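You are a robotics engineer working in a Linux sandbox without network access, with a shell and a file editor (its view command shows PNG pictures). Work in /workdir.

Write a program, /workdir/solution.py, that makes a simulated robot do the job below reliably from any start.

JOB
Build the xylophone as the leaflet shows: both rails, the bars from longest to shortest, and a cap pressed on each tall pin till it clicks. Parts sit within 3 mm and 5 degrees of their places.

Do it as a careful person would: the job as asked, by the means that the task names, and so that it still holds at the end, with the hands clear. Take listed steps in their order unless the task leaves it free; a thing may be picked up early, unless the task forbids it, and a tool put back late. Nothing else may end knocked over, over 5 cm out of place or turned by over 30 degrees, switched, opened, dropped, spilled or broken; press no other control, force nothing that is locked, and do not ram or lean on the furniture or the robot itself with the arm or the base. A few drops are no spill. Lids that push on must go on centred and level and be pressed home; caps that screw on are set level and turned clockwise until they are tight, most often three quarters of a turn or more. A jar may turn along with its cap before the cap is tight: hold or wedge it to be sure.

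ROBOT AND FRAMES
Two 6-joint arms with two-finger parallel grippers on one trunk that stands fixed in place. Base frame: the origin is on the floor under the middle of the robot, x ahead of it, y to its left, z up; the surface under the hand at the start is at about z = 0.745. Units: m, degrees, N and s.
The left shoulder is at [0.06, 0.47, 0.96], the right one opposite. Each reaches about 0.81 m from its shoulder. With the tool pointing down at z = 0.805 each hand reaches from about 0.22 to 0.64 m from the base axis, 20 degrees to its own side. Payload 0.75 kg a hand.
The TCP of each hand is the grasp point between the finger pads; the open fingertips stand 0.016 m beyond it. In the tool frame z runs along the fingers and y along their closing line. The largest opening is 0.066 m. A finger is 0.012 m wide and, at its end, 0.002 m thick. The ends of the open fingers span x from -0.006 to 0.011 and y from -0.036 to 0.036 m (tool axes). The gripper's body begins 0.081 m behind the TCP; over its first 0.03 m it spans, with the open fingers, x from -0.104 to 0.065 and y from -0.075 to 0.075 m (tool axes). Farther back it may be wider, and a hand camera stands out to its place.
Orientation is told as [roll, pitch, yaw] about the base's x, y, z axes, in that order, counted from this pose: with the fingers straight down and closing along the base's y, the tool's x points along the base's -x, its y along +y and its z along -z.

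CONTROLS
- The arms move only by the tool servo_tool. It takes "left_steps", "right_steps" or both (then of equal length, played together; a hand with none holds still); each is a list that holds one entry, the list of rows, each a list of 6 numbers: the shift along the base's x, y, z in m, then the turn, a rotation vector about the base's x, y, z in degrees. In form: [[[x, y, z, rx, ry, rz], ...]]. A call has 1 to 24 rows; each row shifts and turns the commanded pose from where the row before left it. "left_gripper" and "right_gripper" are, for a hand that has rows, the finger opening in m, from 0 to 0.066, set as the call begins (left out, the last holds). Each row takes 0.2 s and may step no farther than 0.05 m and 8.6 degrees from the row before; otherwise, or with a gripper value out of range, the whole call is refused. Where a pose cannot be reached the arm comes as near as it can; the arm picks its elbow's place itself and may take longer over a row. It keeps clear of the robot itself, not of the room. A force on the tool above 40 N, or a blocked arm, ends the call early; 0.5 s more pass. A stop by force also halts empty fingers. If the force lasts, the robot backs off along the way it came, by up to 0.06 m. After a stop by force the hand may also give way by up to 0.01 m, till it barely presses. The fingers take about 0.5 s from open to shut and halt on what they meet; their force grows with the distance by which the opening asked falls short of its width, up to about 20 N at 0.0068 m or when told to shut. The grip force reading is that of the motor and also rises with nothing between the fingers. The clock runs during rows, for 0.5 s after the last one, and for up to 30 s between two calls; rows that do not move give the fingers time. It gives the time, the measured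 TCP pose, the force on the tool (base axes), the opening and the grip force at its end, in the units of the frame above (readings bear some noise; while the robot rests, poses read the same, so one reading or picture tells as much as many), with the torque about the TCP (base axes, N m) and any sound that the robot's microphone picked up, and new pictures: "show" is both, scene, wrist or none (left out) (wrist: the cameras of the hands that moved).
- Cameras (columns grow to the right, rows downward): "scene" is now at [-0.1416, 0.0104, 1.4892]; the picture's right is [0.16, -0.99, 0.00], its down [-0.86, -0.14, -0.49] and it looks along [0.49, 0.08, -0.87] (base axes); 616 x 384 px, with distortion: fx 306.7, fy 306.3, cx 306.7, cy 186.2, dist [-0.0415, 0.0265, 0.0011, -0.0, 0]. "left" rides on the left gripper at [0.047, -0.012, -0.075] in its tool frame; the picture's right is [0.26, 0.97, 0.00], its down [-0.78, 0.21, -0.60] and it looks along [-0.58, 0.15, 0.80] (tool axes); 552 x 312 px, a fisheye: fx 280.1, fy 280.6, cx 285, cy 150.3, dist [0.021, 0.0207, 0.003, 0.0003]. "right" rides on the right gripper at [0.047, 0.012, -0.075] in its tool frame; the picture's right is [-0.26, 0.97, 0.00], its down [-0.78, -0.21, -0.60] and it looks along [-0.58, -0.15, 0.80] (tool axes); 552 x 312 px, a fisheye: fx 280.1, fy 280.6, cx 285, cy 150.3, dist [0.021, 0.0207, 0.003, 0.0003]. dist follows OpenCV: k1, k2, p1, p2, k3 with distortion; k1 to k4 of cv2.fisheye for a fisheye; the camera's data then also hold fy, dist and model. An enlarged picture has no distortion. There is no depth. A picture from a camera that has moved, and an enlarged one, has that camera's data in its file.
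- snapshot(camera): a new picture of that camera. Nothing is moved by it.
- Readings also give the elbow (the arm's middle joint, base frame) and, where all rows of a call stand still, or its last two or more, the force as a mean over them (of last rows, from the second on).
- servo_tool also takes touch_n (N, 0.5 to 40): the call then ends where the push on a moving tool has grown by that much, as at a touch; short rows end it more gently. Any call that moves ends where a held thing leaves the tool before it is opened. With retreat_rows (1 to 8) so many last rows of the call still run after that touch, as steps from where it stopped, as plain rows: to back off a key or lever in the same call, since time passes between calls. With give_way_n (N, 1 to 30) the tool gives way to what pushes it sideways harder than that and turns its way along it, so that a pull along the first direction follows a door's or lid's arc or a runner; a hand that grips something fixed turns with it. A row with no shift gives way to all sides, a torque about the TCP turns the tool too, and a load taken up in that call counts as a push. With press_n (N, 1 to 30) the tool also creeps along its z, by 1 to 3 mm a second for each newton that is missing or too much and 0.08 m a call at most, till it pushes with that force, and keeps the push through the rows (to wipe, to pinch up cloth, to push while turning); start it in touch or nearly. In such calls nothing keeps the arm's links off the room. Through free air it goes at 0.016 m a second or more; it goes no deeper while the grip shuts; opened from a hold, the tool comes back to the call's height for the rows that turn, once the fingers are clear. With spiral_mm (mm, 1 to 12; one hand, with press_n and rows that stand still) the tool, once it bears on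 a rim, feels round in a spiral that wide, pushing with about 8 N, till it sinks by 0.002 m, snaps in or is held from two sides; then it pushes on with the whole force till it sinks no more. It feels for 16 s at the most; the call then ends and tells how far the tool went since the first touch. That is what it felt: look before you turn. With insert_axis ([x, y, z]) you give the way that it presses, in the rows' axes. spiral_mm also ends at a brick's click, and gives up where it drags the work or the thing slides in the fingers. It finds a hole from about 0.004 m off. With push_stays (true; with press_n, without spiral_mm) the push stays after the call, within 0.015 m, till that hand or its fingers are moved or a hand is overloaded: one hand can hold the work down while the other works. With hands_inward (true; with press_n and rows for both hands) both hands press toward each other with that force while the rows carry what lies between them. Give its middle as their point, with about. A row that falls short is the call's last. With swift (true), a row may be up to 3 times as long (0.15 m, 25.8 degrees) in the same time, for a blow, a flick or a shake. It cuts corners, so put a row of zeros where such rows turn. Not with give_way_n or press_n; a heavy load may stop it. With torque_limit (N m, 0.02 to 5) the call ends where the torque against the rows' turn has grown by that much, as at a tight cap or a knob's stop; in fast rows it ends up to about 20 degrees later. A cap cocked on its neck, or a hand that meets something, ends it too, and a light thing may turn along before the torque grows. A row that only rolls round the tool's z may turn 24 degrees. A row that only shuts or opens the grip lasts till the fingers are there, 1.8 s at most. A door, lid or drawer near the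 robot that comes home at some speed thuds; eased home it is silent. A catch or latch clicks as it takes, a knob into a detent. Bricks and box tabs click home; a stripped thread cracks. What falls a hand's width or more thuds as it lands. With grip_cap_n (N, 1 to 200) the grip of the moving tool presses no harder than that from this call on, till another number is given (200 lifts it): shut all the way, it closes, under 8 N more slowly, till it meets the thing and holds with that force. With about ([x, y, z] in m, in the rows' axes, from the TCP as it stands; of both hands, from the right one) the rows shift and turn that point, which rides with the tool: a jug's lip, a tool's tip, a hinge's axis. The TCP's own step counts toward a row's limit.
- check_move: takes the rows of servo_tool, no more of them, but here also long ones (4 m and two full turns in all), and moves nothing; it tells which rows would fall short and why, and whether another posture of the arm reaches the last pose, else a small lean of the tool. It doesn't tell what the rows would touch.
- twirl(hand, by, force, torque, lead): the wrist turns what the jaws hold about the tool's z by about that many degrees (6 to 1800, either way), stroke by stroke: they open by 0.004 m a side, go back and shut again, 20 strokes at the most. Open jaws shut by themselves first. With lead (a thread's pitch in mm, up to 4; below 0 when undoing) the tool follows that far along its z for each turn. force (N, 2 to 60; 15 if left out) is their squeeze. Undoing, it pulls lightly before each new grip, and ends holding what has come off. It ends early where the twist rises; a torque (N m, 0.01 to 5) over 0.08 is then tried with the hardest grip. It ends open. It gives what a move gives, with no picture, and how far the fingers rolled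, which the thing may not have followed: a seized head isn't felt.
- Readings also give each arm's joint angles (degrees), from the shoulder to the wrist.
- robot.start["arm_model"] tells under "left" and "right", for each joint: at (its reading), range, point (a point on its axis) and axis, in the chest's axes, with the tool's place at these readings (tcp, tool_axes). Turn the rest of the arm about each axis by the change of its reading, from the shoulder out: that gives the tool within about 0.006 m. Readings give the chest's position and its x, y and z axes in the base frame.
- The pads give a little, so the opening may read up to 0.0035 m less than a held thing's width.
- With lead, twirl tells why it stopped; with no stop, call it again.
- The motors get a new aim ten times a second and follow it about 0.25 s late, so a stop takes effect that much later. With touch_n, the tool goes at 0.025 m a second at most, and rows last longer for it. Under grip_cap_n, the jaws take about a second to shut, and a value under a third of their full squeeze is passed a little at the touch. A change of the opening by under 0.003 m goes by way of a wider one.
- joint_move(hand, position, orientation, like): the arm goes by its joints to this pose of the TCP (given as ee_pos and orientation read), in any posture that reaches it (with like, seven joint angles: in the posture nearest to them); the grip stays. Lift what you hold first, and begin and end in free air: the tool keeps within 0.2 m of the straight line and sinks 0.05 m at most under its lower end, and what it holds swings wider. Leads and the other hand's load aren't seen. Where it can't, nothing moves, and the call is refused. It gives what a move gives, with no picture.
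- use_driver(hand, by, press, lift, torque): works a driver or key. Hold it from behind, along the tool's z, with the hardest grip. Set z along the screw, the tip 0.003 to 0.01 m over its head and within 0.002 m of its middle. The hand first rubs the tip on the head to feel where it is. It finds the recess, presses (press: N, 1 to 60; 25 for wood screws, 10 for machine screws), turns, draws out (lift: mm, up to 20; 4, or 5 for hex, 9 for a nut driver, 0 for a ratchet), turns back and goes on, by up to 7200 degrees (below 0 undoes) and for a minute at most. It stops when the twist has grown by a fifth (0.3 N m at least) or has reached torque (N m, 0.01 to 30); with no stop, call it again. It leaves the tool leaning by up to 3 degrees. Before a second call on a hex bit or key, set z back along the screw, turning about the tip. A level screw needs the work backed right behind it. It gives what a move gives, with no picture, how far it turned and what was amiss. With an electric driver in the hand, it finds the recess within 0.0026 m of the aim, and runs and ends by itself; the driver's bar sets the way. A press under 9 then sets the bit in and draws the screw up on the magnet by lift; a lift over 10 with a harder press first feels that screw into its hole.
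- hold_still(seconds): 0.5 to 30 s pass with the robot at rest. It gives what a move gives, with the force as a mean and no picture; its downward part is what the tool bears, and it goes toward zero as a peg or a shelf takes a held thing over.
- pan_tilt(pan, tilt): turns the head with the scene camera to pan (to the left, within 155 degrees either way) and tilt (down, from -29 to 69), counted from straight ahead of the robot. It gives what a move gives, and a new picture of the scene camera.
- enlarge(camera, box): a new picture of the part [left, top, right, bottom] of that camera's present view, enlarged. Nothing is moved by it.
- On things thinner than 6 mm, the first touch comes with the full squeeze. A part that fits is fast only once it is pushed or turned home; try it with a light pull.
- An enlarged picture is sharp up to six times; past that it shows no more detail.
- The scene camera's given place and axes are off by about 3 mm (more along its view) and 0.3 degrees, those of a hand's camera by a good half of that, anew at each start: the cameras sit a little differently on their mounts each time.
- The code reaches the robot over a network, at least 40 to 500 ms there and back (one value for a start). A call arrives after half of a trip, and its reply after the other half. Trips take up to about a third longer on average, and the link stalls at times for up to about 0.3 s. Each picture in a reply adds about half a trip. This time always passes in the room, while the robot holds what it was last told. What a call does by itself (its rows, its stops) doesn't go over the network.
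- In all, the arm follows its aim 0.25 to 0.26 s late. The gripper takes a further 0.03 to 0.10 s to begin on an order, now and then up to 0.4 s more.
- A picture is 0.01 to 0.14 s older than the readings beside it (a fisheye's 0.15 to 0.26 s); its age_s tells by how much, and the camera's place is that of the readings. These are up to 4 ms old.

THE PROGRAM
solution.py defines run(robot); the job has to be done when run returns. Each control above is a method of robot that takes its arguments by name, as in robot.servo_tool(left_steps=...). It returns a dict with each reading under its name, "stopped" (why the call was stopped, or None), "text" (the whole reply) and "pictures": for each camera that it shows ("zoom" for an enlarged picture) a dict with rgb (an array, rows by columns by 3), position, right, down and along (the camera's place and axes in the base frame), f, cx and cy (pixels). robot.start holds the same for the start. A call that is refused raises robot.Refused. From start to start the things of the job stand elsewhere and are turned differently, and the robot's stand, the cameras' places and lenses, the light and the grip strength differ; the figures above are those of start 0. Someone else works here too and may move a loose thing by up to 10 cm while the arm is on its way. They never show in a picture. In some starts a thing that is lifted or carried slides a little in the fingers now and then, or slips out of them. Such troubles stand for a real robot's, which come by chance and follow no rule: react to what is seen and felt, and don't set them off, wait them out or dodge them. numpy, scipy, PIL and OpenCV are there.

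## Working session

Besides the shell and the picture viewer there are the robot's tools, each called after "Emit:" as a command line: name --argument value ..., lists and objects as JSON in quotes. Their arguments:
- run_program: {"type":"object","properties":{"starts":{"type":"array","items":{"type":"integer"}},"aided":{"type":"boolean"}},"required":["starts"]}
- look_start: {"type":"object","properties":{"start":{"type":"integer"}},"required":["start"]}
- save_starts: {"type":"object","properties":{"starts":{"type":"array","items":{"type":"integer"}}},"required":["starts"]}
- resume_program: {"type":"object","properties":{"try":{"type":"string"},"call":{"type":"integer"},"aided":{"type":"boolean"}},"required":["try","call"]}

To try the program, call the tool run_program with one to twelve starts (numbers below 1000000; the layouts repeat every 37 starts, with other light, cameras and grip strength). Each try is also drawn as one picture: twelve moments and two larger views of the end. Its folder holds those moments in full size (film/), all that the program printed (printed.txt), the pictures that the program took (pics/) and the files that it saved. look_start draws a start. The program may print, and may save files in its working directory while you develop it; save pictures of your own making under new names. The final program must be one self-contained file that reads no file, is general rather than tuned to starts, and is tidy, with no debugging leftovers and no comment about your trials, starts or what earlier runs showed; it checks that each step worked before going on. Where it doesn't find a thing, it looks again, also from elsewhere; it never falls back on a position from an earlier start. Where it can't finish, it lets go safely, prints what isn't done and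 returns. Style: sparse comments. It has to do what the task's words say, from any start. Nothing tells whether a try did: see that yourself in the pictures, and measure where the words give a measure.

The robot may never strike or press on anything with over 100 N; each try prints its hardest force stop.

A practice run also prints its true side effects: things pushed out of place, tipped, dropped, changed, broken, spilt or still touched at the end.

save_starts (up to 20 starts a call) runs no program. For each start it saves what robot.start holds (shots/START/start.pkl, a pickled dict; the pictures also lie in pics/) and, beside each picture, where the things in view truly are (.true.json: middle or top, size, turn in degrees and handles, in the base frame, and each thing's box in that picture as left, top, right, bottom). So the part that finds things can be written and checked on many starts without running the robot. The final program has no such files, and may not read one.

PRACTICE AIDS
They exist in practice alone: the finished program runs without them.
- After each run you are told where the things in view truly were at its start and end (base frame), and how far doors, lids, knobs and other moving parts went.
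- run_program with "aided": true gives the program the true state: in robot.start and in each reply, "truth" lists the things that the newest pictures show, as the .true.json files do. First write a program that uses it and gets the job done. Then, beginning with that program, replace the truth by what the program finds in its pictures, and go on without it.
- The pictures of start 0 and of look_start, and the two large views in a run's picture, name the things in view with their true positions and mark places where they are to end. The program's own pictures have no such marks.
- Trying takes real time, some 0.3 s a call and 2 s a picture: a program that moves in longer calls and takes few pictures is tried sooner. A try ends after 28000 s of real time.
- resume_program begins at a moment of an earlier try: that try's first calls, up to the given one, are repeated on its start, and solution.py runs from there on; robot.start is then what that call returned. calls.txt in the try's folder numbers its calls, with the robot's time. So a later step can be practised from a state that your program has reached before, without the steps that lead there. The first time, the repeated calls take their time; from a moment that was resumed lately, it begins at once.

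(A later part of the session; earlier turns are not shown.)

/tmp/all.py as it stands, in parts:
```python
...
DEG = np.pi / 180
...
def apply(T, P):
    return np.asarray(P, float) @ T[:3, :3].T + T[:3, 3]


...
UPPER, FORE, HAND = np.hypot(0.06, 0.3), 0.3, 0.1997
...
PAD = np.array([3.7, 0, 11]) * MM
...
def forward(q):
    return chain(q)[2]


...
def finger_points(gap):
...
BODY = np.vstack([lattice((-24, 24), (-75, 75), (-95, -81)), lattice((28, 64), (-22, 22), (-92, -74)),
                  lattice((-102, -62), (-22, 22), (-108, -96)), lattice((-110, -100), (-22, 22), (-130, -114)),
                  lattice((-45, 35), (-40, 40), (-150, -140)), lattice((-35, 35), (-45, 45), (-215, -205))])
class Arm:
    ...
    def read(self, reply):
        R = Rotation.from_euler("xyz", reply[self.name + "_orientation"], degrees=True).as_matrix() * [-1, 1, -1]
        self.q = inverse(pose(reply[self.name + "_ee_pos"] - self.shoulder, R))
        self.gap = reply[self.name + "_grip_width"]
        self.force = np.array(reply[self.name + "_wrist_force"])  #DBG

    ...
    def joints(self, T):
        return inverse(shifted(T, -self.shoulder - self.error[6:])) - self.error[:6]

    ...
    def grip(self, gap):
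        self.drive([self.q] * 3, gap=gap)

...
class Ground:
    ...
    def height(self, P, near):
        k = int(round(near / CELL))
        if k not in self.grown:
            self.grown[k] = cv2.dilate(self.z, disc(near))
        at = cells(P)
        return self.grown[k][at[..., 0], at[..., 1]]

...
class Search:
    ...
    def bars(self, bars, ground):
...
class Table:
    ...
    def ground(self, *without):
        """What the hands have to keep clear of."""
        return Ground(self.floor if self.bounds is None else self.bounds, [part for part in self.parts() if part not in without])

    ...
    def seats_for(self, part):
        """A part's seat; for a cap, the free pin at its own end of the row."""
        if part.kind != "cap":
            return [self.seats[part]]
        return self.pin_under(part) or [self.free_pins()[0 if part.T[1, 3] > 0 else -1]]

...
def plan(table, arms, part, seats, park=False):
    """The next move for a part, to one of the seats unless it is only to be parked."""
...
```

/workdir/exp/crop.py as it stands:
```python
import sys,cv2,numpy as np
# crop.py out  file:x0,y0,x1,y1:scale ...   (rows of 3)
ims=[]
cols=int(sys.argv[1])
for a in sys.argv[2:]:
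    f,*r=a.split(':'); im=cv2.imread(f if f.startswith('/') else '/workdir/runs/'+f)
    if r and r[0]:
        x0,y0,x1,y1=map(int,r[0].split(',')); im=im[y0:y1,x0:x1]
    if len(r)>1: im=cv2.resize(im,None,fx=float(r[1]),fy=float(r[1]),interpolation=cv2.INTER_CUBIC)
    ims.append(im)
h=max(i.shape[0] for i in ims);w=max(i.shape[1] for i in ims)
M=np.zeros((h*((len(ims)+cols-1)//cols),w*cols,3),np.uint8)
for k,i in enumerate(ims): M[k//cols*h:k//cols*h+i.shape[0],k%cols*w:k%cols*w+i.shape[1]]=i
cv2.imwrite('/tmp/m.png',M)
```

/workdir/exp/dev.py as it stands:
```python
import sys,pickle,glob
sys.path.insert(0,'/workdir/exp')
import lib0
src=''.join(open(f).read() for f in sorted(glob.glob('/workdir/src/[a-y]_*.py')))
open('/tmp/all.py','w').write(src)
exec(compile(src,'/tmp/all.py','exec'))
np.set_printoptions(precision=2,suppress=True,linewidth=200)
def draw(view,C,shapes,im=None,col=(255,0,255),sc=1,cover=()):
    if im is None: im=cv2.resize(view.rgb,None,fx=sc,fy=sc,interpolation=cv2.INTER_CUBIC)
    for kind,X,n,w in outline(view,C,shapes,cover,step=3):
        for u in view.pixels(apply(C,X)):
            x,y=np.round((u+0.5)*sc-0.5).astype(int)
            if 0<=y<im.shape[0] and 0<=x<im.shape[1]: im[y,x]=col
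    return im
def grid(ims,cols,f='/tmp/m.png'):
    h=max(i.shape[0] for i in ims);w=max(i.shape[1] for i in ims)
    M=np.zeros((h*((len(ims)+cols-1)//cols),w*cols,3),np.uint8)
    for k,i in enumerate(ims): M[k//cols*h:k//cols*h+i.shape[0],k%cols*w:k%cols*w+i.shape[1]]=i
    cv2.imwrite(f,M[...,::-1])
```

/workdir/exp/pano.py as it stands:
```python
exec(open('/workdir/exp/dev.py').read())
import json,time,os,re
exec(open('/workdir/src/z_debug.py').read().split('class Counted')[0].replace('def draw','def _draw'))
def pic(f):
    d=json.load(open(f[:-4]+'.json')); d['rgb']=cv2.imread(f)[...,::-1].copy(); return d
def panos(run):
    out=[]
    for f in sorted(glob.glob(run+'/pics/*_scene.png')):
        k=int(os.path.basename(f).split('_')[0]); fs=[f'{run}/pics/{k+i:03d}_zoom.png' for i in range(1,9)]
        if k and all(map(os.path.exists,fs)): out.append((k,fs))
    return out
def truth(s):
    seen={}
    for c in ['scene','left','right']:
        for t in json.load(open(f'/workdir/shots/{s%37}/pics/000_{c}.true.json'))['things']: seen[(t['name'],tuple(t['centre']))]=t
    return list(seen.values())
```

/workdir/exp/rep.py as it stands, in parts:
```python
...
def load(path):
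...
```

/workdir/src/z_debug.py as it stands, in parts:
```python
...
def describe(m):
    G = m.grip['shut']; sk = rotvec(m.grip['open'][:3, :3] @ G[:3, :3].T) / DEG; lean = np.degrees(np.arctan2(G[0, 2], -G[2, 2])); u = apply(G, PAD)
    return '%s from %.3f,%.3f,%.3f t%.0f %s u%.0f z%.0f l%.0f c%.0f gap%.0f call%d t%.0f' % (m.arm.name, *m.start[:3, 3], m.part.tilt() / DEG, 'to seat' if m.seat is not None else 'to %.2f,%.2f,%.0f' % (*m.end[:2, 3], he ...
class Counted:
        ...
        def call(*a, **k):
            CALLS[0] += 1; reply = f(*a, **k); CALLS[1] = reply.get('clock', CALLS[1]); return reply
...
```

```bash
cd /workdir; n=$(grep -n 'TROUBLE' runs/032_start47/log.txt | head -1 | cut -d: -f1); tail -n +$((n-14)) runs/032_start47/log.txt | grep -vE '^travel|^held|hover|press|  pin' | cut -c1-150 | head -70; grep -E 'lump' runs/032_start47/log.txt | head -3
```

```text
  pic 99 check
  base shift 2.01
MOVE a cap right from 0.303,-0.345,0.756 t0 to seat u-2 z10 l30 c0 gap26 call360 t636
orient 0.72 83 [-1.2 -0.4 1.2 -0.1 0.6 0.2] True
  cap [90.7 76.7 67.8 65.8] tilt 90.00 level 756.00 -4.97
sight a cap 0.94 33 0.39 bla:0.94 [4.1 -5.7 6.5 15.6 -88.6 0.0]
  pic 100 sight a cap
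MOVE a cap right from 0.310,-0.342,0.763 t90 to seat u-2 z9 l39 c1 gap26 call366 t653
orient 0.62 113 [0.3 -1.6 0.3 -0.6 0.2 -0.1] True
  cap [51.1 49.3 49.0 48.4] tilt 90.00 level 756.00 2.10
sight a cap 0.54 22 0.43 bla:0.54 [-0.0 -10.1 21.2 -95.6 0.0 0.0]
  pic 101 sight a cap
TROUBLE a cap is not where it was
survey 7 loose; 7 caps []
  pic 102 survey
MOVE a cap left from 0.398,0.498,0.745 t0 to seat u-2 z10 l30 c0 gap26 call381 t672
orient 0.96 51 [-1.4 -0.2 2.5 -0.0 -0.4 0.0] False
  pic 103 orient
  cap [99.3] tilt 0.00 level 745.00 0.52
sight a cap 1.00 45 0.16 bla:1.00 [1.3 -1.3 -0.2 -0.0 0.0 0.0]
  pic 104 sight a cap
  at grip 0.54 [0.2 -0.5 -0.2 0.2 0.1 -0.2]
  gripped 12.90 [0.5 -0.2 0.2 0.2 0.1 -0.2]
  pic 105 held
base 0.78 268 0.45 bra:0.46 gre:0.00 hol:0.83 map:0.33 red:0.85 wal:1.00 woo:1.00 [-0.8 -1.2 0.8 -0.0 0.0 0.1]
  pic 106 base
  misses [15.3 -0.6 17.6]
  pic 107 pin
  thread [2.2 -1.9 7.0]
  stir [0.0 1.0 4.0] [6.9 -7.5 -4.4]
  base others 0.77 0.77
base 0.80 278 0.43 bra:0.36 gre:0.00 hol:0.75 map:0.47 red:0.89 wal:0.79 woo:0.96 [-0.3 0.4 0.4 0.0 0.0 -0.0]
  pic 108 base
  misses [0.3 0.5 3.6]
   !!  snap []
check 1.00 44 bla:1.00 [0.1 0.3 0.0]
  pic 109 check
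  base shift 1.92
MOVE a cap left from 0.665,0.432,0.745 t0 to seat u-2 z10 l30 c0 gap26 call408 t714
orient 1.00 22 [-1.0 0.3 2.7 -0.5 0.2 -0.2] False
  pic 110 orient
  cap [99.1] tilt 0.00 level 745.00 -0.53
sight a cap 1.00 44 0.19 bla:1.00 [0.4 -0.4 -0.2 -0.0 0.0 -0.0]
  pic 111 sight a cap
  at grip 1.66 [1.3 1.2 -0.0 -0.1 0.2 -0.0]
  gripped 13.10 [1.1 1.3 0.3 -0.4 0.3 0.2]
  pic 112 held
base 0.80 326 0.46 bra:0.52 gre:0.00 hol:1.00 map:0.29 red:0.86 wal:0.86 woo:0.96 [-0.8 -1.1 0.5 -0.2 -0.0 -0.0]
  pic 113 base
  misses [15.8 2.5 19.6]
  pic 114 pin
  thread [1.3 -1.4 7.2]
  stir [-1.0 0.7 3.6] [10.4 -8.2 -5.6]
  base others 0.75 0.75
base 0.80 340 0.48 bla:0.25 bra:0.34 gre:0.00 hol:1.00 map:0.44 red:0.90 wal:0.76 woo:1.00 [0.3 0.2 0.5 -0.1 0.0 0.0]
  pic 115 base
  misses [-1.3 0.4 3.1]
   !!  snap []
check 0.89 40 bla:0.89 [0.3 0.1 0.0]
  pic 116 check
  base shift 2.72
MOVE a cap left from 0.327,0.205,0.756 t0 to seat u-2 z10 l30 c0 gap26 call437 t750
orient 0.78 131 [-1.2 0.1 -0.1 0.3 -0.3 -0.0] True
  cap [98.7] tilt 0.00 level 756.00 1.73
sight a cap 1.00 45 0.23 bla:1.00 [-0.6 -1.4 -0.2 -0.0 0.0 -0.0]
  pic 117 sight a cap
  at grip 0.66 [-0.3 -0.5 0.7 0.1 0.0 0.1]
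  gripped 13.00 [-0.1 0.0 0.5 0.0 0.2 -0.1]
  pic 118 held
base 0.75 356 0.44 bla:0.44 bra:0.56 hol:0.69 map:0.45 red:0.80 wal:1.00 woo:0.50 [-1.9 -0.0 -1.7 -0.1 0.1 0.0]
  lump 0.76 [259.1 86.2 752.0]
  lump 0.70 [259.9 -92.9 752.0]
  lump 0.75 [258.6 209.1 752.0]
```

```bash
cd /workdir; grep -E 'MOVE a cap|TROUBLE|lump|survey |around|sight a cap [0]|  cap \[[0-6]' runs/032_start47/log.txt | tail -42 | cut -c1-130; ls runs/032_start47/cap*.pkl | head -30 | tr '\n' ' '; python3 exp/crop.py 3 032_start47/d100.jpg 032_start47/d101.jpg 032_start47/d102.jpg:1500,250,2050,750
```

```text
  pic 157 around
  lump 0.75 [258.6 209.1 752.0]
look around 1 loose; 8 caps
  pic 158 around
MOVE a cap left from 0.259,0.209,0.745 t0 to seat u-2 z10 l30 c0 gap26 call627 t1056
  cap [28.4 28.0 27.7 27.6] tilt 90.00 level 745.00 0.30
sight a cap 0.31 16 0.55 bla:0.31 [10.8 7.1 6.5 84.5 31.0 0.0]
TROUBLE a cap is not where it was
survey 0 loose; 7 caps []
look around 0 loose; 7 caps
  pic 162 around
look around 0 loose; 7 caps
  pic 163 around
  lump 0.84 [684.6 318.9 752.0]
look around 1 loose; 8 caps
  pic 164 around
TROUBLE the next part is not found or not in reach
survey 1 loose; 8 caps []
MOVE a cap right from 0.303,-0.345,0.756 t0 to seat u-2 z10 l30 c0 gap26 call667 t1136
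sight a cap 0.94 34 0.47 bla:0.94 [1.8 -7.2 6.5 -0.6 -90.0 0.0]
MOVE a cap right from 0.311,-0.343,0.763 t90 to seat u-2 z9 l42 c4 gap26 call670 t1150
  cap [51.2 50.9 46.9 46.9] tilt 90.00 level 756.00 1.61
sight a cap 0.52 23 0.28 bla:0.52 [0.0 4.8 18.4 94.2 -0.6 -0.0]
TROUBLE a cap is not where it was
survey 0 loose; 7 caps []
  lump 0.69 [260.1 86.6 752.0]
look around 1 loose; 8 caps
  pic 170 around
MOVE a cap right from 0.260,0.087,0.745 t0 to seat u-2 z10 l30 c0 gap26 call688 t1181
  cap [40.9 39.2 36.8 36.0] tilt 90.00 level 745.00 -2.07
sight a cap 0.42 14 0.38 bla:0.42 [-13.0 20.6 6.5 69.9 56.7 0.0]
TROUBLE a cap is not where it was
survey 0 loose; 7 caps []
look around 0 loose; 7 caps
  pic 174 around
  lump 0.75 [260.3 -92.9 752.0]
look around 1 loose; 8 caps
  pic 175 around
MOVE a cap left from 0.260,-0.093,0.745 t0 to seat u-2 z10 l30 c0 gap26 call714 t1237
  cap [27.3 26.4 25.5 25.4] tilt 90.00 level 745.00 1.32
sight a cap 0.28 14 0.32 bla:0.28 [4.2 -5.4 6.5 14.8 -88.8 -0.0]
TROUBLE a cap is not where it was
runs/032_start47/cap100.pkl runs/032_start47/cap101.pkl runs/032_start47/cap104.pkl runs/032_start47/cap111.pkl runs/032_start47/cap117.pkl runs/032_start47/cap122.pkl runs/032_start47/cap128.pkl runs/032_start47/cap134.pkl runs/032_start47/cap141.pkl runs/032_start47/cap149.pkl runs/032_start47/cap154.pkl runs/032_start47/cap160.pkl runs/032_start47/cap167.pkl runs/032_start47/cap168.pkl runs/032_start47/cap172.pkl runs/032_start47/cap177.pkl 
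```

View /tmp/m.png

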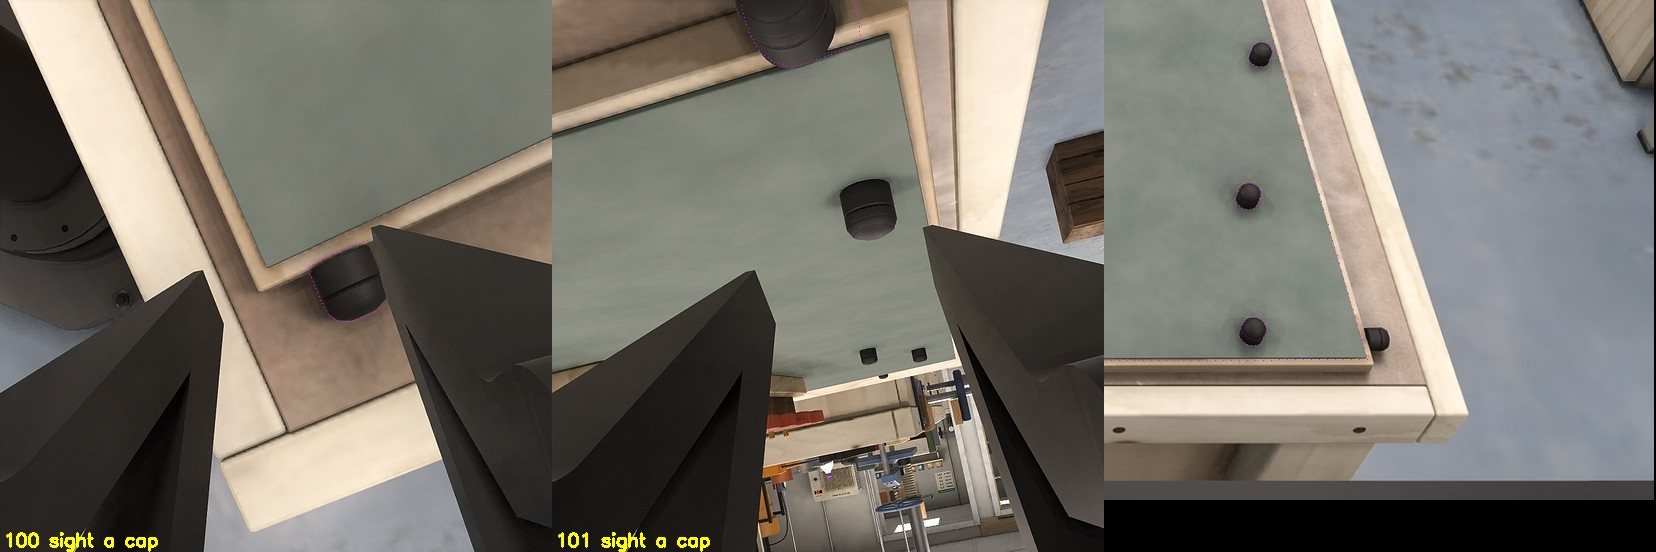

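```bash
cd /workdir; for s in 39 41 45; do echo == $s; grep -B34 'does not click' runs/032_start$s/log.txt | grep -E 'MOVE|at grip|gripped|^held|thread|stir|felt|press|!!|no click|misses' | cut -c1-130; done; echo == 44; grep -B9 -A7 'passed its limit' runs/032_start44/log.txt | cut -c1-130
```

```text
== 39
  gripped 12.80 [0.2 -1.0 0.9 0.2 0.3 0.2]
MOVE a cap right from 0.389,-0.013,0.756 t0 to seat u-2 z10 l30 c0 gap26 call379 t652
MOVE a cap right from 0.396,-0.013,0.763 t90 to seat u-2 z9 l42 c7 gap26 call382 t654
  at grip 1.27 [-1.4 -0.1 0.3 0.1 -0.2 0.6]
  gripped 12.90 [-0.8 0.6 0.2 -0.2 -0.2 0.4]
held 0.81 30 0.47 bla:0.81 [-0.4 0.2 0.0 0.0 0.0 0.0] gap 12.90
  misses [14.6 -0.1 18.7]
held 1.00 35 0.28 bla:1.00 [0.1 0.0 0.1 0.0 0.1 -0.0] gap 12.80
  thread [0.3 0.7 1.4]
   !!  snap []
  press 10 [0.8 0.4 -0.2] [0.5 0.0 12.5]
   !!  pop []
  pic 109 no click
== 41
  felt [0.6 0.0 -0.9] [-4.8 4.2 1.1]
  misses [0.4 -0.1 -1.4]
MOVE a cap left from 0.452,0.403,0.745 t0 to seat u-2 z10 l30 c0 gap26 call437 t827
  at grip 0.67 [-0.0 -0.0 -1.0 -0.1 0.3 0.2]
  gripped 13.10 [-0.9 -0.7 0.8 -0.0 0.4 0.6]
held 0.54 20 0.21 bla:0.54 [0.9 -0.6 0.0 0.0 -0.0 -0.0] gap 13.10
  misses [15.7 2.0 18.1]
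held 0.54 20 0.18 bla:0.54 [-0.1 0.0 0.0 0.0 0.0 -0.0] gap 13.10
  thread [-0.1 -1.3 4.2]
  press 10 [-0.1 0.6 -0.9] [6.5 -4.8 11.7]
   !!  snap []
  press 14 [-0.2 0.4 -1.5] [-0.3 2.2 12.3]
   !!  pop []
  pic 122 no click
== 45
  press 10 [-0.4 -0.2 -1.2] [1.1 -1.1 9.1]
MOVE a cap right from 0.322,-0.373,0.756 t0 to seat u-2 z10 l30 c0 gap26 call378 t697
MOVE a cap right from 0.329,-0.378,0.745 t0 to seat u-2 z10 l30 c0 gap26 call384 t714
  at grip 0.34 [-0.4 0.1 0.5 -0.0 -0.0 0.2]
  gripped 12.90 [-0.4 0.9 0.9 -0.1 0.4 -0.1]
held 0.53 19 0.34 bla:0.53 [0.4 0.3 0.0 -0.0 0.0 0.0] gap 12.90
  misses [17.3 0.2 22.0]
held 0.60 21 0.41 bla:0.60 [-0.2 -0.0 0.0 -0.0 0.0 0.0] gap 12.90
  thread [2.2 1.0 3.9]
   !!  snap []
  press 10 [0.8 0.8 -1.5] [-0.6 0.2 12.2]
   !!  pop []
  pic 111 no click
== 44
  pic 97 base
check 0.83 63 hol:0.67 red:0.90 [0.1 0.3 0.3 0.1 0.1 0.3]
  pic 98 check
  base shift 2.87
MOVE bar 8 right from 0.284,-0.315,0.755 t34 to 0.36,-0.00,90 u25 z9 l34 c10 gap50 call371 t652 skew24,8
travel right 34 [3.2 1.9 -1.7 0.3 0.5 -1.0]
orient 0.98 186 [-0.4 1.5 1.0 0.1 -0.2 -0.4] True
sight bar 8 1.00 124 0.22 hol:1.00 red:1.00 [-0.4 -0.4 -1.0 1.8 -0.2 0.3]
  pic 99 sight bar 8
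   !! right hand): the force on the tool passed its limit at 48 N (t None []
   !! right hand): the force on the tool passed its limit at 40 N (t None []
  at grip 1.63 [1.0 0.4 -2.8 -0.1 0.4 0.2]
  gripped 30.00 [1.8 2.4 -4.0 -0.8 0.5 1.4]
  searched for the held part
held 0.87 66 0.36 hol:0.62 red:0.98 [4.4 -2.7 -1.0 -1.0 -2.0 -3.2] gap 24.60
  pic 100 held
travel right 20 [1.0 1.4 -1.8 -0.4 -0.3 0.1]
held 1.00 76 0.25 hol:1.00 red:1.00 [0.6 -0.0 -0.1 -0.1 0.8 0.2] gap 24.60
```

```bash
cd /workdir; python3 - <<'E'
import re,glob,numpy as np
rows=[]
for f in sorted(glob.glob('runs/032_*/log.txt')+glob.glob('runs/028_*/log.txt')):
    for blk in open(f).read().split('MOVE ')[1:]:
        if not blk.startswith('a cap') or 'to seat' not in blk.split('\n')[0] or 'gripped' not in blk: continue
        h=blk.split('\n')[0]; m=re.search(r'from [-\d.]+,[-\d.]+,([\d.]+) t(\d+).* l(-?\d+)',h)
        g=re.search(r'gripped ([\d.]+) \[(\S+) (\S+) (\S+)',blk); pr=[int(x) for x in re.findall(r'press (\d+)',blk)]
        hs=re.findall(r'held .*?\[(\S+) (\S+) (\S+)',blk)
        rows.append((max(pr,default=0),'NO' if 'does not click' in blk else 'ok',float(g[4]),int(m[2]),int(m[3]),m[1],f[5:16]))
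rows.sort()
import collections
for k in sorted({r[:2] for r in rows}):
    R=[r for r in rows if r[:2]==k]; print(k,len(R),'dz %.2f sd %.2f'%(np.mean([r[2] for r in R]),np.std([r[2] for r in R])), [r[2:6] for r in R] if len(R)<12 else '')
E
```

```text
(0, 'ok') 3 dz 0.23 sd 0.37 [(-0.2, 0, 30, '0.756'), (0.2, 0, 30, '0.756'), (0.7, 0, 30, '0.756')]
(10, 'NO') 2 dz 0.55 sd 0.35 [(0.2, 90, 42, '0.763'), (0.9, 0, 30, '0.745')]
(10, 'ok') 98 dz 0.03 sd 1.01 
(14, 'NO') 1 dz 0.80 sd 0.00 [(0.8, 0, 30, '0.745')]
(14, 'ok') 25 dz -0.01 sd 0.57 
(26, 'ok') 1 dz -0.70 sd 0.00 [(-0.7, 0, 30, '0.745')]
(30, 'NO') 1 dz -1.20 sd 0.00 [(-1.2, 0, 42, '0.745')]
```

```bash
cd /workdir; for s in 39 41 45; do echo == $s; grep -n -i -B2 -A1 'pop' runs/032_start$s/calls.txt | cut -c1-200; done; head -3 runs/032_start39/calls.txt | cut -c1-200; grep -l ' pop ' runs/*/log.txt; cat > /tmp/t.py <<'E'
exec(open('/workdir/exp/dev.py').read())
import re
for s in (39,41,45,37):
    run='runs/032_start%d'%s; log=open(run+'/log.txt').read()
    L=[l.split() for l in open(run+'/lead.txt')]; A=np.array([[float(x) for x in l[2:]] for l in L])
    mv=[(int(re.search(r'call(\d+)',b)[1]),b) for b in log.split('MOVE ')[1:]]
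    for (c0,b),(c1,_) in zip(mv,mv[1:]+[(9999,'')]):
        if b.startswith('a cap') and 'snap' in b and 'press' in b:
            f=[float(x) for x in re.findall(r'press \d+ \[.*?\] \[(\S+) (\S+) (\S+)\]',b)[-1]]
            ks=[k for k in range(len(A)) if c0<A[k,0]<=c1 and np.allclose(A[k,-3:],f,atol=0.06)]
            if not ks: continue
            k=ks[-1]; p=[apply(forward(A[j,8:14]*DEG),PAD)*1000 for j in (k,k+1,k+2)]
            print(s,'POP' if 'pop' in b else '   ',A[k,-3:],'->',A[k+1,-3:],'moved',p[1]-p[0],'lag',A[k+1,2:8],'open',p[2]-p[1])
E
python3 /tmp/t.py
```

```text
== 39
== 41
== 45
1 4.7 s servo_tool
2 6.0 s servo_tool
3 10.7 s servo_tool
runs/027_start14/log.txt
runs/031_start17/log.txt
runs/031_start8/log.txt
runs/032_start39/log.txt
runs/032_start41/log.txt
runs/032_start45/log.txt
39 POP [ 0.5  0.  12.5] -> [-3.2 -3.5  4.7] moved [0.29 0.28 0.33] lag [ 0.27  0.7   0.36  0.34 -0.06  0.  ] open [ 0.   -0.03 17.31]
39     [ 1.1  0.6 14.3] -> [-9.2 10.9  0.5] moved [-0.28  0.06  0.38] lag [-0.2   0.7   0.37 -0.19 -0.27  0.07] open [ 0.36 -0.61 -1.32]
39     [-3.7  5.8 15.8] -> [-10.9  13.7   4.2] moved [-0.08  0.05  0.25] lag [-0.26  0.57  0.65 -0.08 -0.44 -0.5 ] open [ 0.75 -1.22 -0.1 ]
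39     [-5.2  8.2 10.7] -> [  8.9 -12.6   2.6] moved [-0.01  0.1   0.1 ] lag [-0.25  0.67  0.42 -0.12  0.08 -0.25] open [-1.45  0.95 -1.43]
39     [-4.9  5.8 10.3] -> [-1.3  1.9  2.2] moved [0.11 0.11 0.12] lag [ 0.18  0.73  0.27 -0.25  0.24 -0.22] open [-0.32  0.74 -0.9 ]
39     [-10.7  -4.8  11.8] -> [6.2 1.2 3.8] moved [0. 0. 0.] lag [ 0.09  0.68  0.31 -0.12 -0.15 -0.11] open [ 1.01  0.49 -0.18]
39     [-9.6 -4.1 12.7] -> [-0.6  0.1  3.2] moved [0.04 0.11 0.07] lag [ 0.19  0.5   0.43 -0.16 -0.16 -0.11] open [ 0.56 -0.24 -1.03]
39     [-7.5 -3.3 13.9] -> [12.9  7.7  3. ] moved [ 0.03 -0.01  0.16] lag [-0.15  0.75  0.16 -0.48  0.29 -0.23] open [-0.01 -1.48 -1.14]
39     [ 2.5 -4.1 11.2] -> [ 1.8 -1.8  2.4] moved [-0.03 -0.    0.21] lag [ 0.28  0.75  0.28 -0.28  0.24  0.37] open [ 0.08  0.74 -0.94]
41     [ 3.6  1.9 10.7] -> [-3.1 -3.7  4.3] moved [ 0.05  0.22 -0.12] lag [ 0.25  0.66  0.38  0.1   0.21 -0.4 ] open [-0.54  0.49 -0.19]
41     [-4.7 -7.3 11.7] -> [-0.3  0.8  5.9] moved [-0.09  0.18 -0.09] lag [ 0.17  0.63  0.41  0.34  0.07 -0.3 ] open [-0.17  0.17 -0.71]
41     [-0.2  0.3 14.9] -> [3.  5.  5.6] moved [ 0.    0.28 -0.22] lag [-0.15  0.69  0.28  0.23  0.04  0.19] open [-0.21  1.04 -0.28]
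41 POP [-0.3  2.2 12.3] -> [0.5 0.7 5.5] moved [ 0.22 -0.14  0.37] lag [-0.24  0.7   0.37 -0.23  0.19 -0.5 ] open [-1.24 -0.14 15.04]
41     [-1.6  2.2 13.1] -> [-11.7   6.6   3.2] moved [-0.06 -0.03  0.22] lag [-0.16  0.63  0.17  0.2  -0.28 -0.25] open [-0.18  0.35 -0.67]
41     [ 9.  -5.3 13.9] -> [-9.3  6.   2.6] moved [-0.06  0.    0.09] lag [-0.11  0.59  0.57  0.1  -0.26 -0.02] open [ 0.02  0.23 -0.32]
41     [ 2.   0.7 11.6] -> [-1.  -1.9  2.9] moved [-0.01  0.27 -0.13] lag [-0.26  0.54  0.64  0.15 -0.06  0.13] open [-0.65 -0.86 -2.23]
41     [-2.8 -0.8  9.4] -> [10.3 11.7  3.1] moved [ 0.8  -0.06 -0.44] lag [-0.11  0.75 -0.   -0.18  0.7   0.44] open [ 0.1  -1.24 -1.63]
45     [ 1.1 -1.1  9.1] -> [2.4 0.7 2. ] moved [-0.07 -0.1   0.1 ] lag [0.19 0.67 0.42 0.16 0.02 0.13] open [-0.43 -0.69 -0.21]
45 POP [-0.6  0.2 12.2] -> [-3.4 -4.3  5.4] moved [ 0.41 -0.01  0.51] lag [ 0.25  0.68  0.45  0.23  0.08 -0.11] open [ 0.32  0.33 14.75]
45     [ 2.5 -2.2 16.4] -> [0.1 0.9 3.7] moved [-0.18 -0.16 -0.02] lag [-0.21  0.72  0.3  -0.14 -0.09 -0.01] open [-0.02  0.17 -0.88]
45     [-6.2  7.2 16.8] -> [ 4.7 -7.5  6.2] moved [-0.23 -0.2  -0.03] lag [-0.14  0.58  0.47 -0.37 -0.31  0.29] open [-0.51  0.43 -1.77]
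45     [ 6.9 -5.8  8.3] -> [-3.8  4.8  4.7] moved [ 0.05 -0.21  0.01] lag [-0.24  0.69  0.37 -0.12 -0.02 -0.13] open [-0.01 -0.27 -0.54]
45     [ 4.3 -6.8 11.4] -> [ 2.3 -4.1  2.3] moved [-0.   -0.17 -0.14] lag [ 0.24  0.54  0.63 -0.13 -0.06 -0.21] open [-0.56  0.74 -0.35]
45     [-4.5 -2.5 12. ] -> [-3.7 -1.2  3. ] moved [-0.25  0.05  0.23] lag [-0.23  0.7   0.35 -0.24 -0.1  -0.07] open [-1.14 -0.64 -1.21]
45     [-2.4 -2.4 13.6] -> [-5.4 -3.5  3. ] moved [-0.07 -0.19  0.24] lag [ 0.16  0.69  0.41 -0.17  0.04  0.09] open [-0.4  -0.52 -1.69]
37     [ 2.6  2.2 11.6] -> [-2.1 -2.8  4.9] moved [0.07 0.02 0.14] lag [ 0.23  0.69  0.33  0.32  0.2  -0.03] open [-0.54  0.48 -1.3 ]
37     [-5.  -4.9 11.6] -> [1.5 1.9 4.1] moved [-0.14  0.14  0.23] lag [-0.32  0.68  0.39  0.35  0.05 -0.38] open [ 0.36 -1.49 -0.93]
37     [-0.3 -2.  11. ] -> [8.  8.4 3.5] moved [0.09 0.1  0.07] lag [ 0.18  0.61  0.5   0.35 -0.   -0.42] open [-1.01 -0.88 -0.72]
37     [  9.7 -11.   12.3] -> [0.3 0.  2.7] moved [-0.11  0.31  0.04] lag [-0.13  0.6   0.66 -0.24 -0.25  0.1 ] open [-0.06  0.67 -0.43]
37     [-6.   6.6 13.9] -> [-0.1  0.2  5.7] moved [0.09 0.   0.22] lag [-0.24  0.67  0.46 -0.02 -0.27 -0.09] open [-1.22 -1.17 -0.62]
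37     [ 4.  -5.2 12.1] -> [-2.5  3.1  4.4] moved [ 0.41 -0.16 -0.04] lag [ 0.13  0.64  0.37 -0.43  0.24  0.15] open [-0.32  0.48 -1.24]
37     [-3.1  4.8 12.5] -> [ 2.9 -1.7  4.3] moved [-0.14 -0.15  0.14] lag [-0.22  0.66  0.45 -0.12 -0.25  0.2 ] open [-0.79  0.05 -1.99]
37     [-4.1  5.7 11.1] -> [-3.7  7.1  4.4] moved [-0.17 -0.02  0.11] lag [-0.24  0.69  0.38 -0.11  0.13 -0.04] open [-0.41  0.01 -0.83]
```

```bash
cd /workdir; awk '$3>=371 && $3<=386' runs/032_start44/lead.txt; sed -n 371,384p runs/032_start44/calls.txt; cat > /tmp/t.py <<'E'
exec(open('/workdir/exp/rep.py').read())
job=load('runs/032_start44/state0371.gz'); tb=job.table; arm=job.arms[1]; bar=tb.bars[7]
m=plan(tb,job.arms,bar,tb.seats_for(bar)); T=m.start@m.grip['open']; g=tb.ground(bar)
print(describe(m)); print(T, arm.joints(T)/DEG)
for nm,P in (('body',BODY),('fing',finger_points(m.gap))):
    W=apply(T,P); r=W[:,2]-g.height(W,0.004); k=np.argsort(r)[:4]; print(nm,r[k]*1000,P[k]*1000,W[k]*1000)
print('wrist',T[:3,3]-HAND*T[:3,2])
E
python3 /tmp/t.py; python3 exp/crop.py 2 032_start44/d099.jpg 032_start44/d100.jpg
```

```text
drive right 372 0 -0.70 -0.40 0.57 0.49 -0.59 -0.21 30.40 13.69 126.09 9.62 66.37 -17.27 6.00 4.10 -3.70
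drive right 373 0 0.05 -0.08 0.05 -2.66 0.07 1.95 17.69 7.52 153.80 97.81 25.78 -13.24 0.90 -0.50 3.20
drive right 375 0 -0.49 0.65 -0.33 0.60 -0.41 -0.85 17.71 14.01 150.10 97.63 27.43 -14.96 -4.20 -0.40 3.40
drive right 376 0 -0.32 0.67 -0.29 -0.06 0.19 0.15 17.58 14.55 149.88 99.32 26.56 -16.80 -3.80 -1.30 4.10
drive right 377 0 -0.29 0.67 0.09 -0.38 0.31 0.26 17.55 14.55 150.26 99.40 26.74 -16.27 2.10 1.30 3.60
drive right 378 0 0.61 1.28 -0.74 1.21 -0.50 -0.49 17.31 16.71 149.39 101.78 27.78 -20.17 -10.90 -12.00 27.90
drive right 380 0 0.65 1.28 -0.84 0.05 -0.70 0.25 17.26 16.72 149.50 102.94 27.68 -20.92 -10.90 -9.00 23.30
drive right 382 0 0.02 0.34 -0.17 -0.85 -0.28 -0.48 17.19 16.36 149.39 102.39 27.91 -18.65 -2.80 -2.40 9.50
drive right 383 0 -0.22 -0.45 0.24 0.32 0.17 0.59 16.87 10.48 151.27 94.28 27.25 -10.56 3.80 0.70 -6.30
drive right 385 0 0.32 0.45 -0.54 -1.19 0.09 1.45 48.50 42.94 83.45 43.63 35.63 108.03 -7.20 -7.20 2.40
371 652.6 s enlarge
372 672.2 s servo_tool
373 676.3 s servo_tool
374 676.5 s enlarge
375 679.0 s servo_tool
376 679.9 s servo_tool
377 680.8 s servo_tool
378 682.1 s servo_tool
379 683.2 s servo_tool
380 684.1 s servo_tool
381 685.4 s servo_tool
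382 686.9 s servo_tool
383 688.2 s servo_tool
384 688.4 s enlarge
right from 0.284,-0.315,0.755 t34 to 0.36,-0.00,90 u25 z9 l34 c10 gap50 call0 t0 skew24,8
[[-0.56  0.81  0.15  0.28]
 [ 0.75  0.42  0.51 -0.3 ]
 [ 0.35  0.4  -0.84  0.77]
 [ 0.    0.    0.    1.  ]] [ 18.57  17.   150.36 109.81  27.08 -26.84]
body [55.95 60.18 61.46 61.86] [[-24.   -75.   -81.  ]
 [-12.   -75.   -81.  ]
 [-24.   -61.36 -81.  ]
 [-24.   -75.   -88.  ]] [[ 220.3  -389.11  800.95]
 [ 213.53 -380.15  805.18]
 [ 231.36 -383.36  806.46]
 [ 219.22 -392.71  806.86]]
fing [1.64 2.49 3.35 3.68] [[ -1.2  -27.13  15.8 ]
 [ -1.2  -25.03  15.8 ]
 [  3.65 -27.13  15.8 ]
 [ -2.43 -28.13  12.39]] [[ 261.12 -302.13  746.64]
 [ 262.83 -301.24  747.49]
 [ 258.39 -298.51  748.35]
 [ 260.48 -305.22  748.68]]
wrist [ 0.25 -0.4   0.94]
```

View /tmp/m.png

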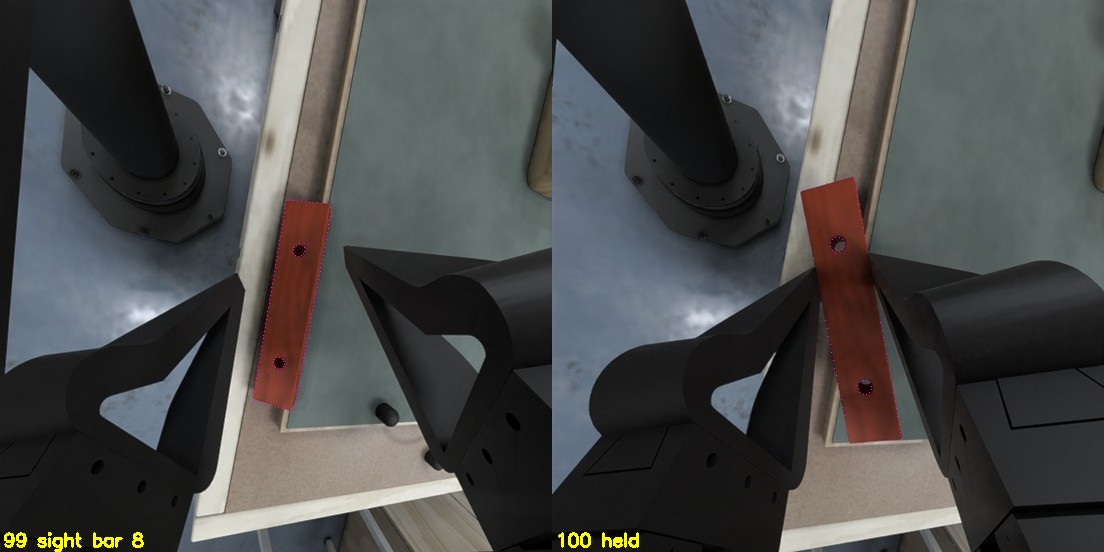

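```bash
cd /workdir; for s in 39 45 44; do grep -B5 -A5 'TROUBLE bar' runs/032_start$s/log.txt | grep -E 'MOVE|sight bar . [01]|TROUBLE' | cut -c1-130; done; python3 - <<'E'
import re,glob,collections
C=collections.Counter()
for f in sorted(glob.glob('runs/032_*/log.txt')):
    t=open(f).read()
    for blk in t.split('MOVE ')[1:]:
        h=blk.split('\n')[0]; k='cap' if 'cap' in h[:6] else 'bar' if h[:3]=='bar' else 'rail'
        if 'gripped' not in blk: C[k,'replan']+=1; continue
        if 'to seat' not in h: C[k,'staged']+=1; continue
        C[k,'n']+=1; C[k,'threads',blk.count('  thread ')]+=1
        for w in ('stir','felt','aside','searched for','no route','cut short'): C[k,w]+=w in blk
    print(f[5:16],re.findall(r'END.*',t)[0], 'maxshift',max(map(float,re.findall(r'base shift ([\d.]+)',t))))
for k in sorted(C,key=str):
    if C[k]: print(k,C[k],end='; ')
E
```

```text
sight bar 3 0.00 0 9.00 hol:0.00 red:0.00 [0.0 0.0 0.0 0.0 0.0 0.0]
TROUBLE bar 3 is not where it was
MOVE bar 3 left from 0.479,0.264,0.756 t0 to seat u-44 z9 l30 c1 gap38 call169 t304
MOVE bar 3 left from 0.532,0.323,0.756 t0 to seat u-44 z9 l25 c1 gap38 call139 t266
sight bar 3 0.00 0 9.00 hol:0.00 red:0.00 [-0.0 0.0 0.0 0.0 0.0 0.0]
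TROUBLE bar 3 is not where it was
MOVE bar 3 left from 0.596,0.310,0.756 t0 to seat u-44 z9 l30 c1 gap38 call155 t296
sight bar 7 0.06 5 0.30 hol:0.21 red:0.00 [14.0 23.7 24.1 -31.2 0.5 -1.6]
TROUBLE bar 7 is not where it was
MOVE bar 7 right from 0.531,-0.307,0.756 t0 to seat u-36 z9 l30 c1 gap38 call340 t588
032_start15 END calls 632 clock 1018.30 real 2048.66 cpu 138.20 maxshift 3.13
032_start16 END calls 637 clock 967.90 real 1937.79 cpu 150.03 maxshift 6.43
032_start37 END calls 586 clock 940.90 real 1890.34 cpu 135.77 maxshift 4.28
032_start39 END calls 675 clock 1037.50 real 2107.02 cpu 182.67 maxshift 3.63
032_start41 END calls 612 clock 1102.90 real 2092.57 cpu 153.72 maxshift 3.79
032_start44 END calls 667 clock 1082.90 real 2104.44 cpu 187.25 maxshift 3.54
032_start45 END calls 617 clock 1064.60 real 2042.48 cpu 170.04 maxshift 3.5
032_start47 END calls 723 clock 1265.80 real 2324.40 cpu 223.78 maxshift 3.88
032_start50 END calls 578 clock 903.20 real 1817.11 cpu 144.40 maxshift 2.96
032_start54 END calls 617 clock 1065.40 real 1988.36 cpu 160.90 maxshift 4.97
('bar', 'felt') 1; ('bar', 'n') 80; ('bar', 'replan') 4; ('bar', 'staged') 5; ('bar', 'stir') 22; ('bar', 'threads', 1) 77; ('bar', 'threads', 2) 3; ('cap', 'felt') 2; ('cap', 'n') 82; ('cap', 'replan') 27; ('cap', 'staged') 8; ('cap', 'stir') 23; ('cap', 'threads', 1) 82; ('rail', 'felt') 1; ('rail', 'n') 20; ('rail', 'stir') 11; ('rail', 'threads', 1) 20; 
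```

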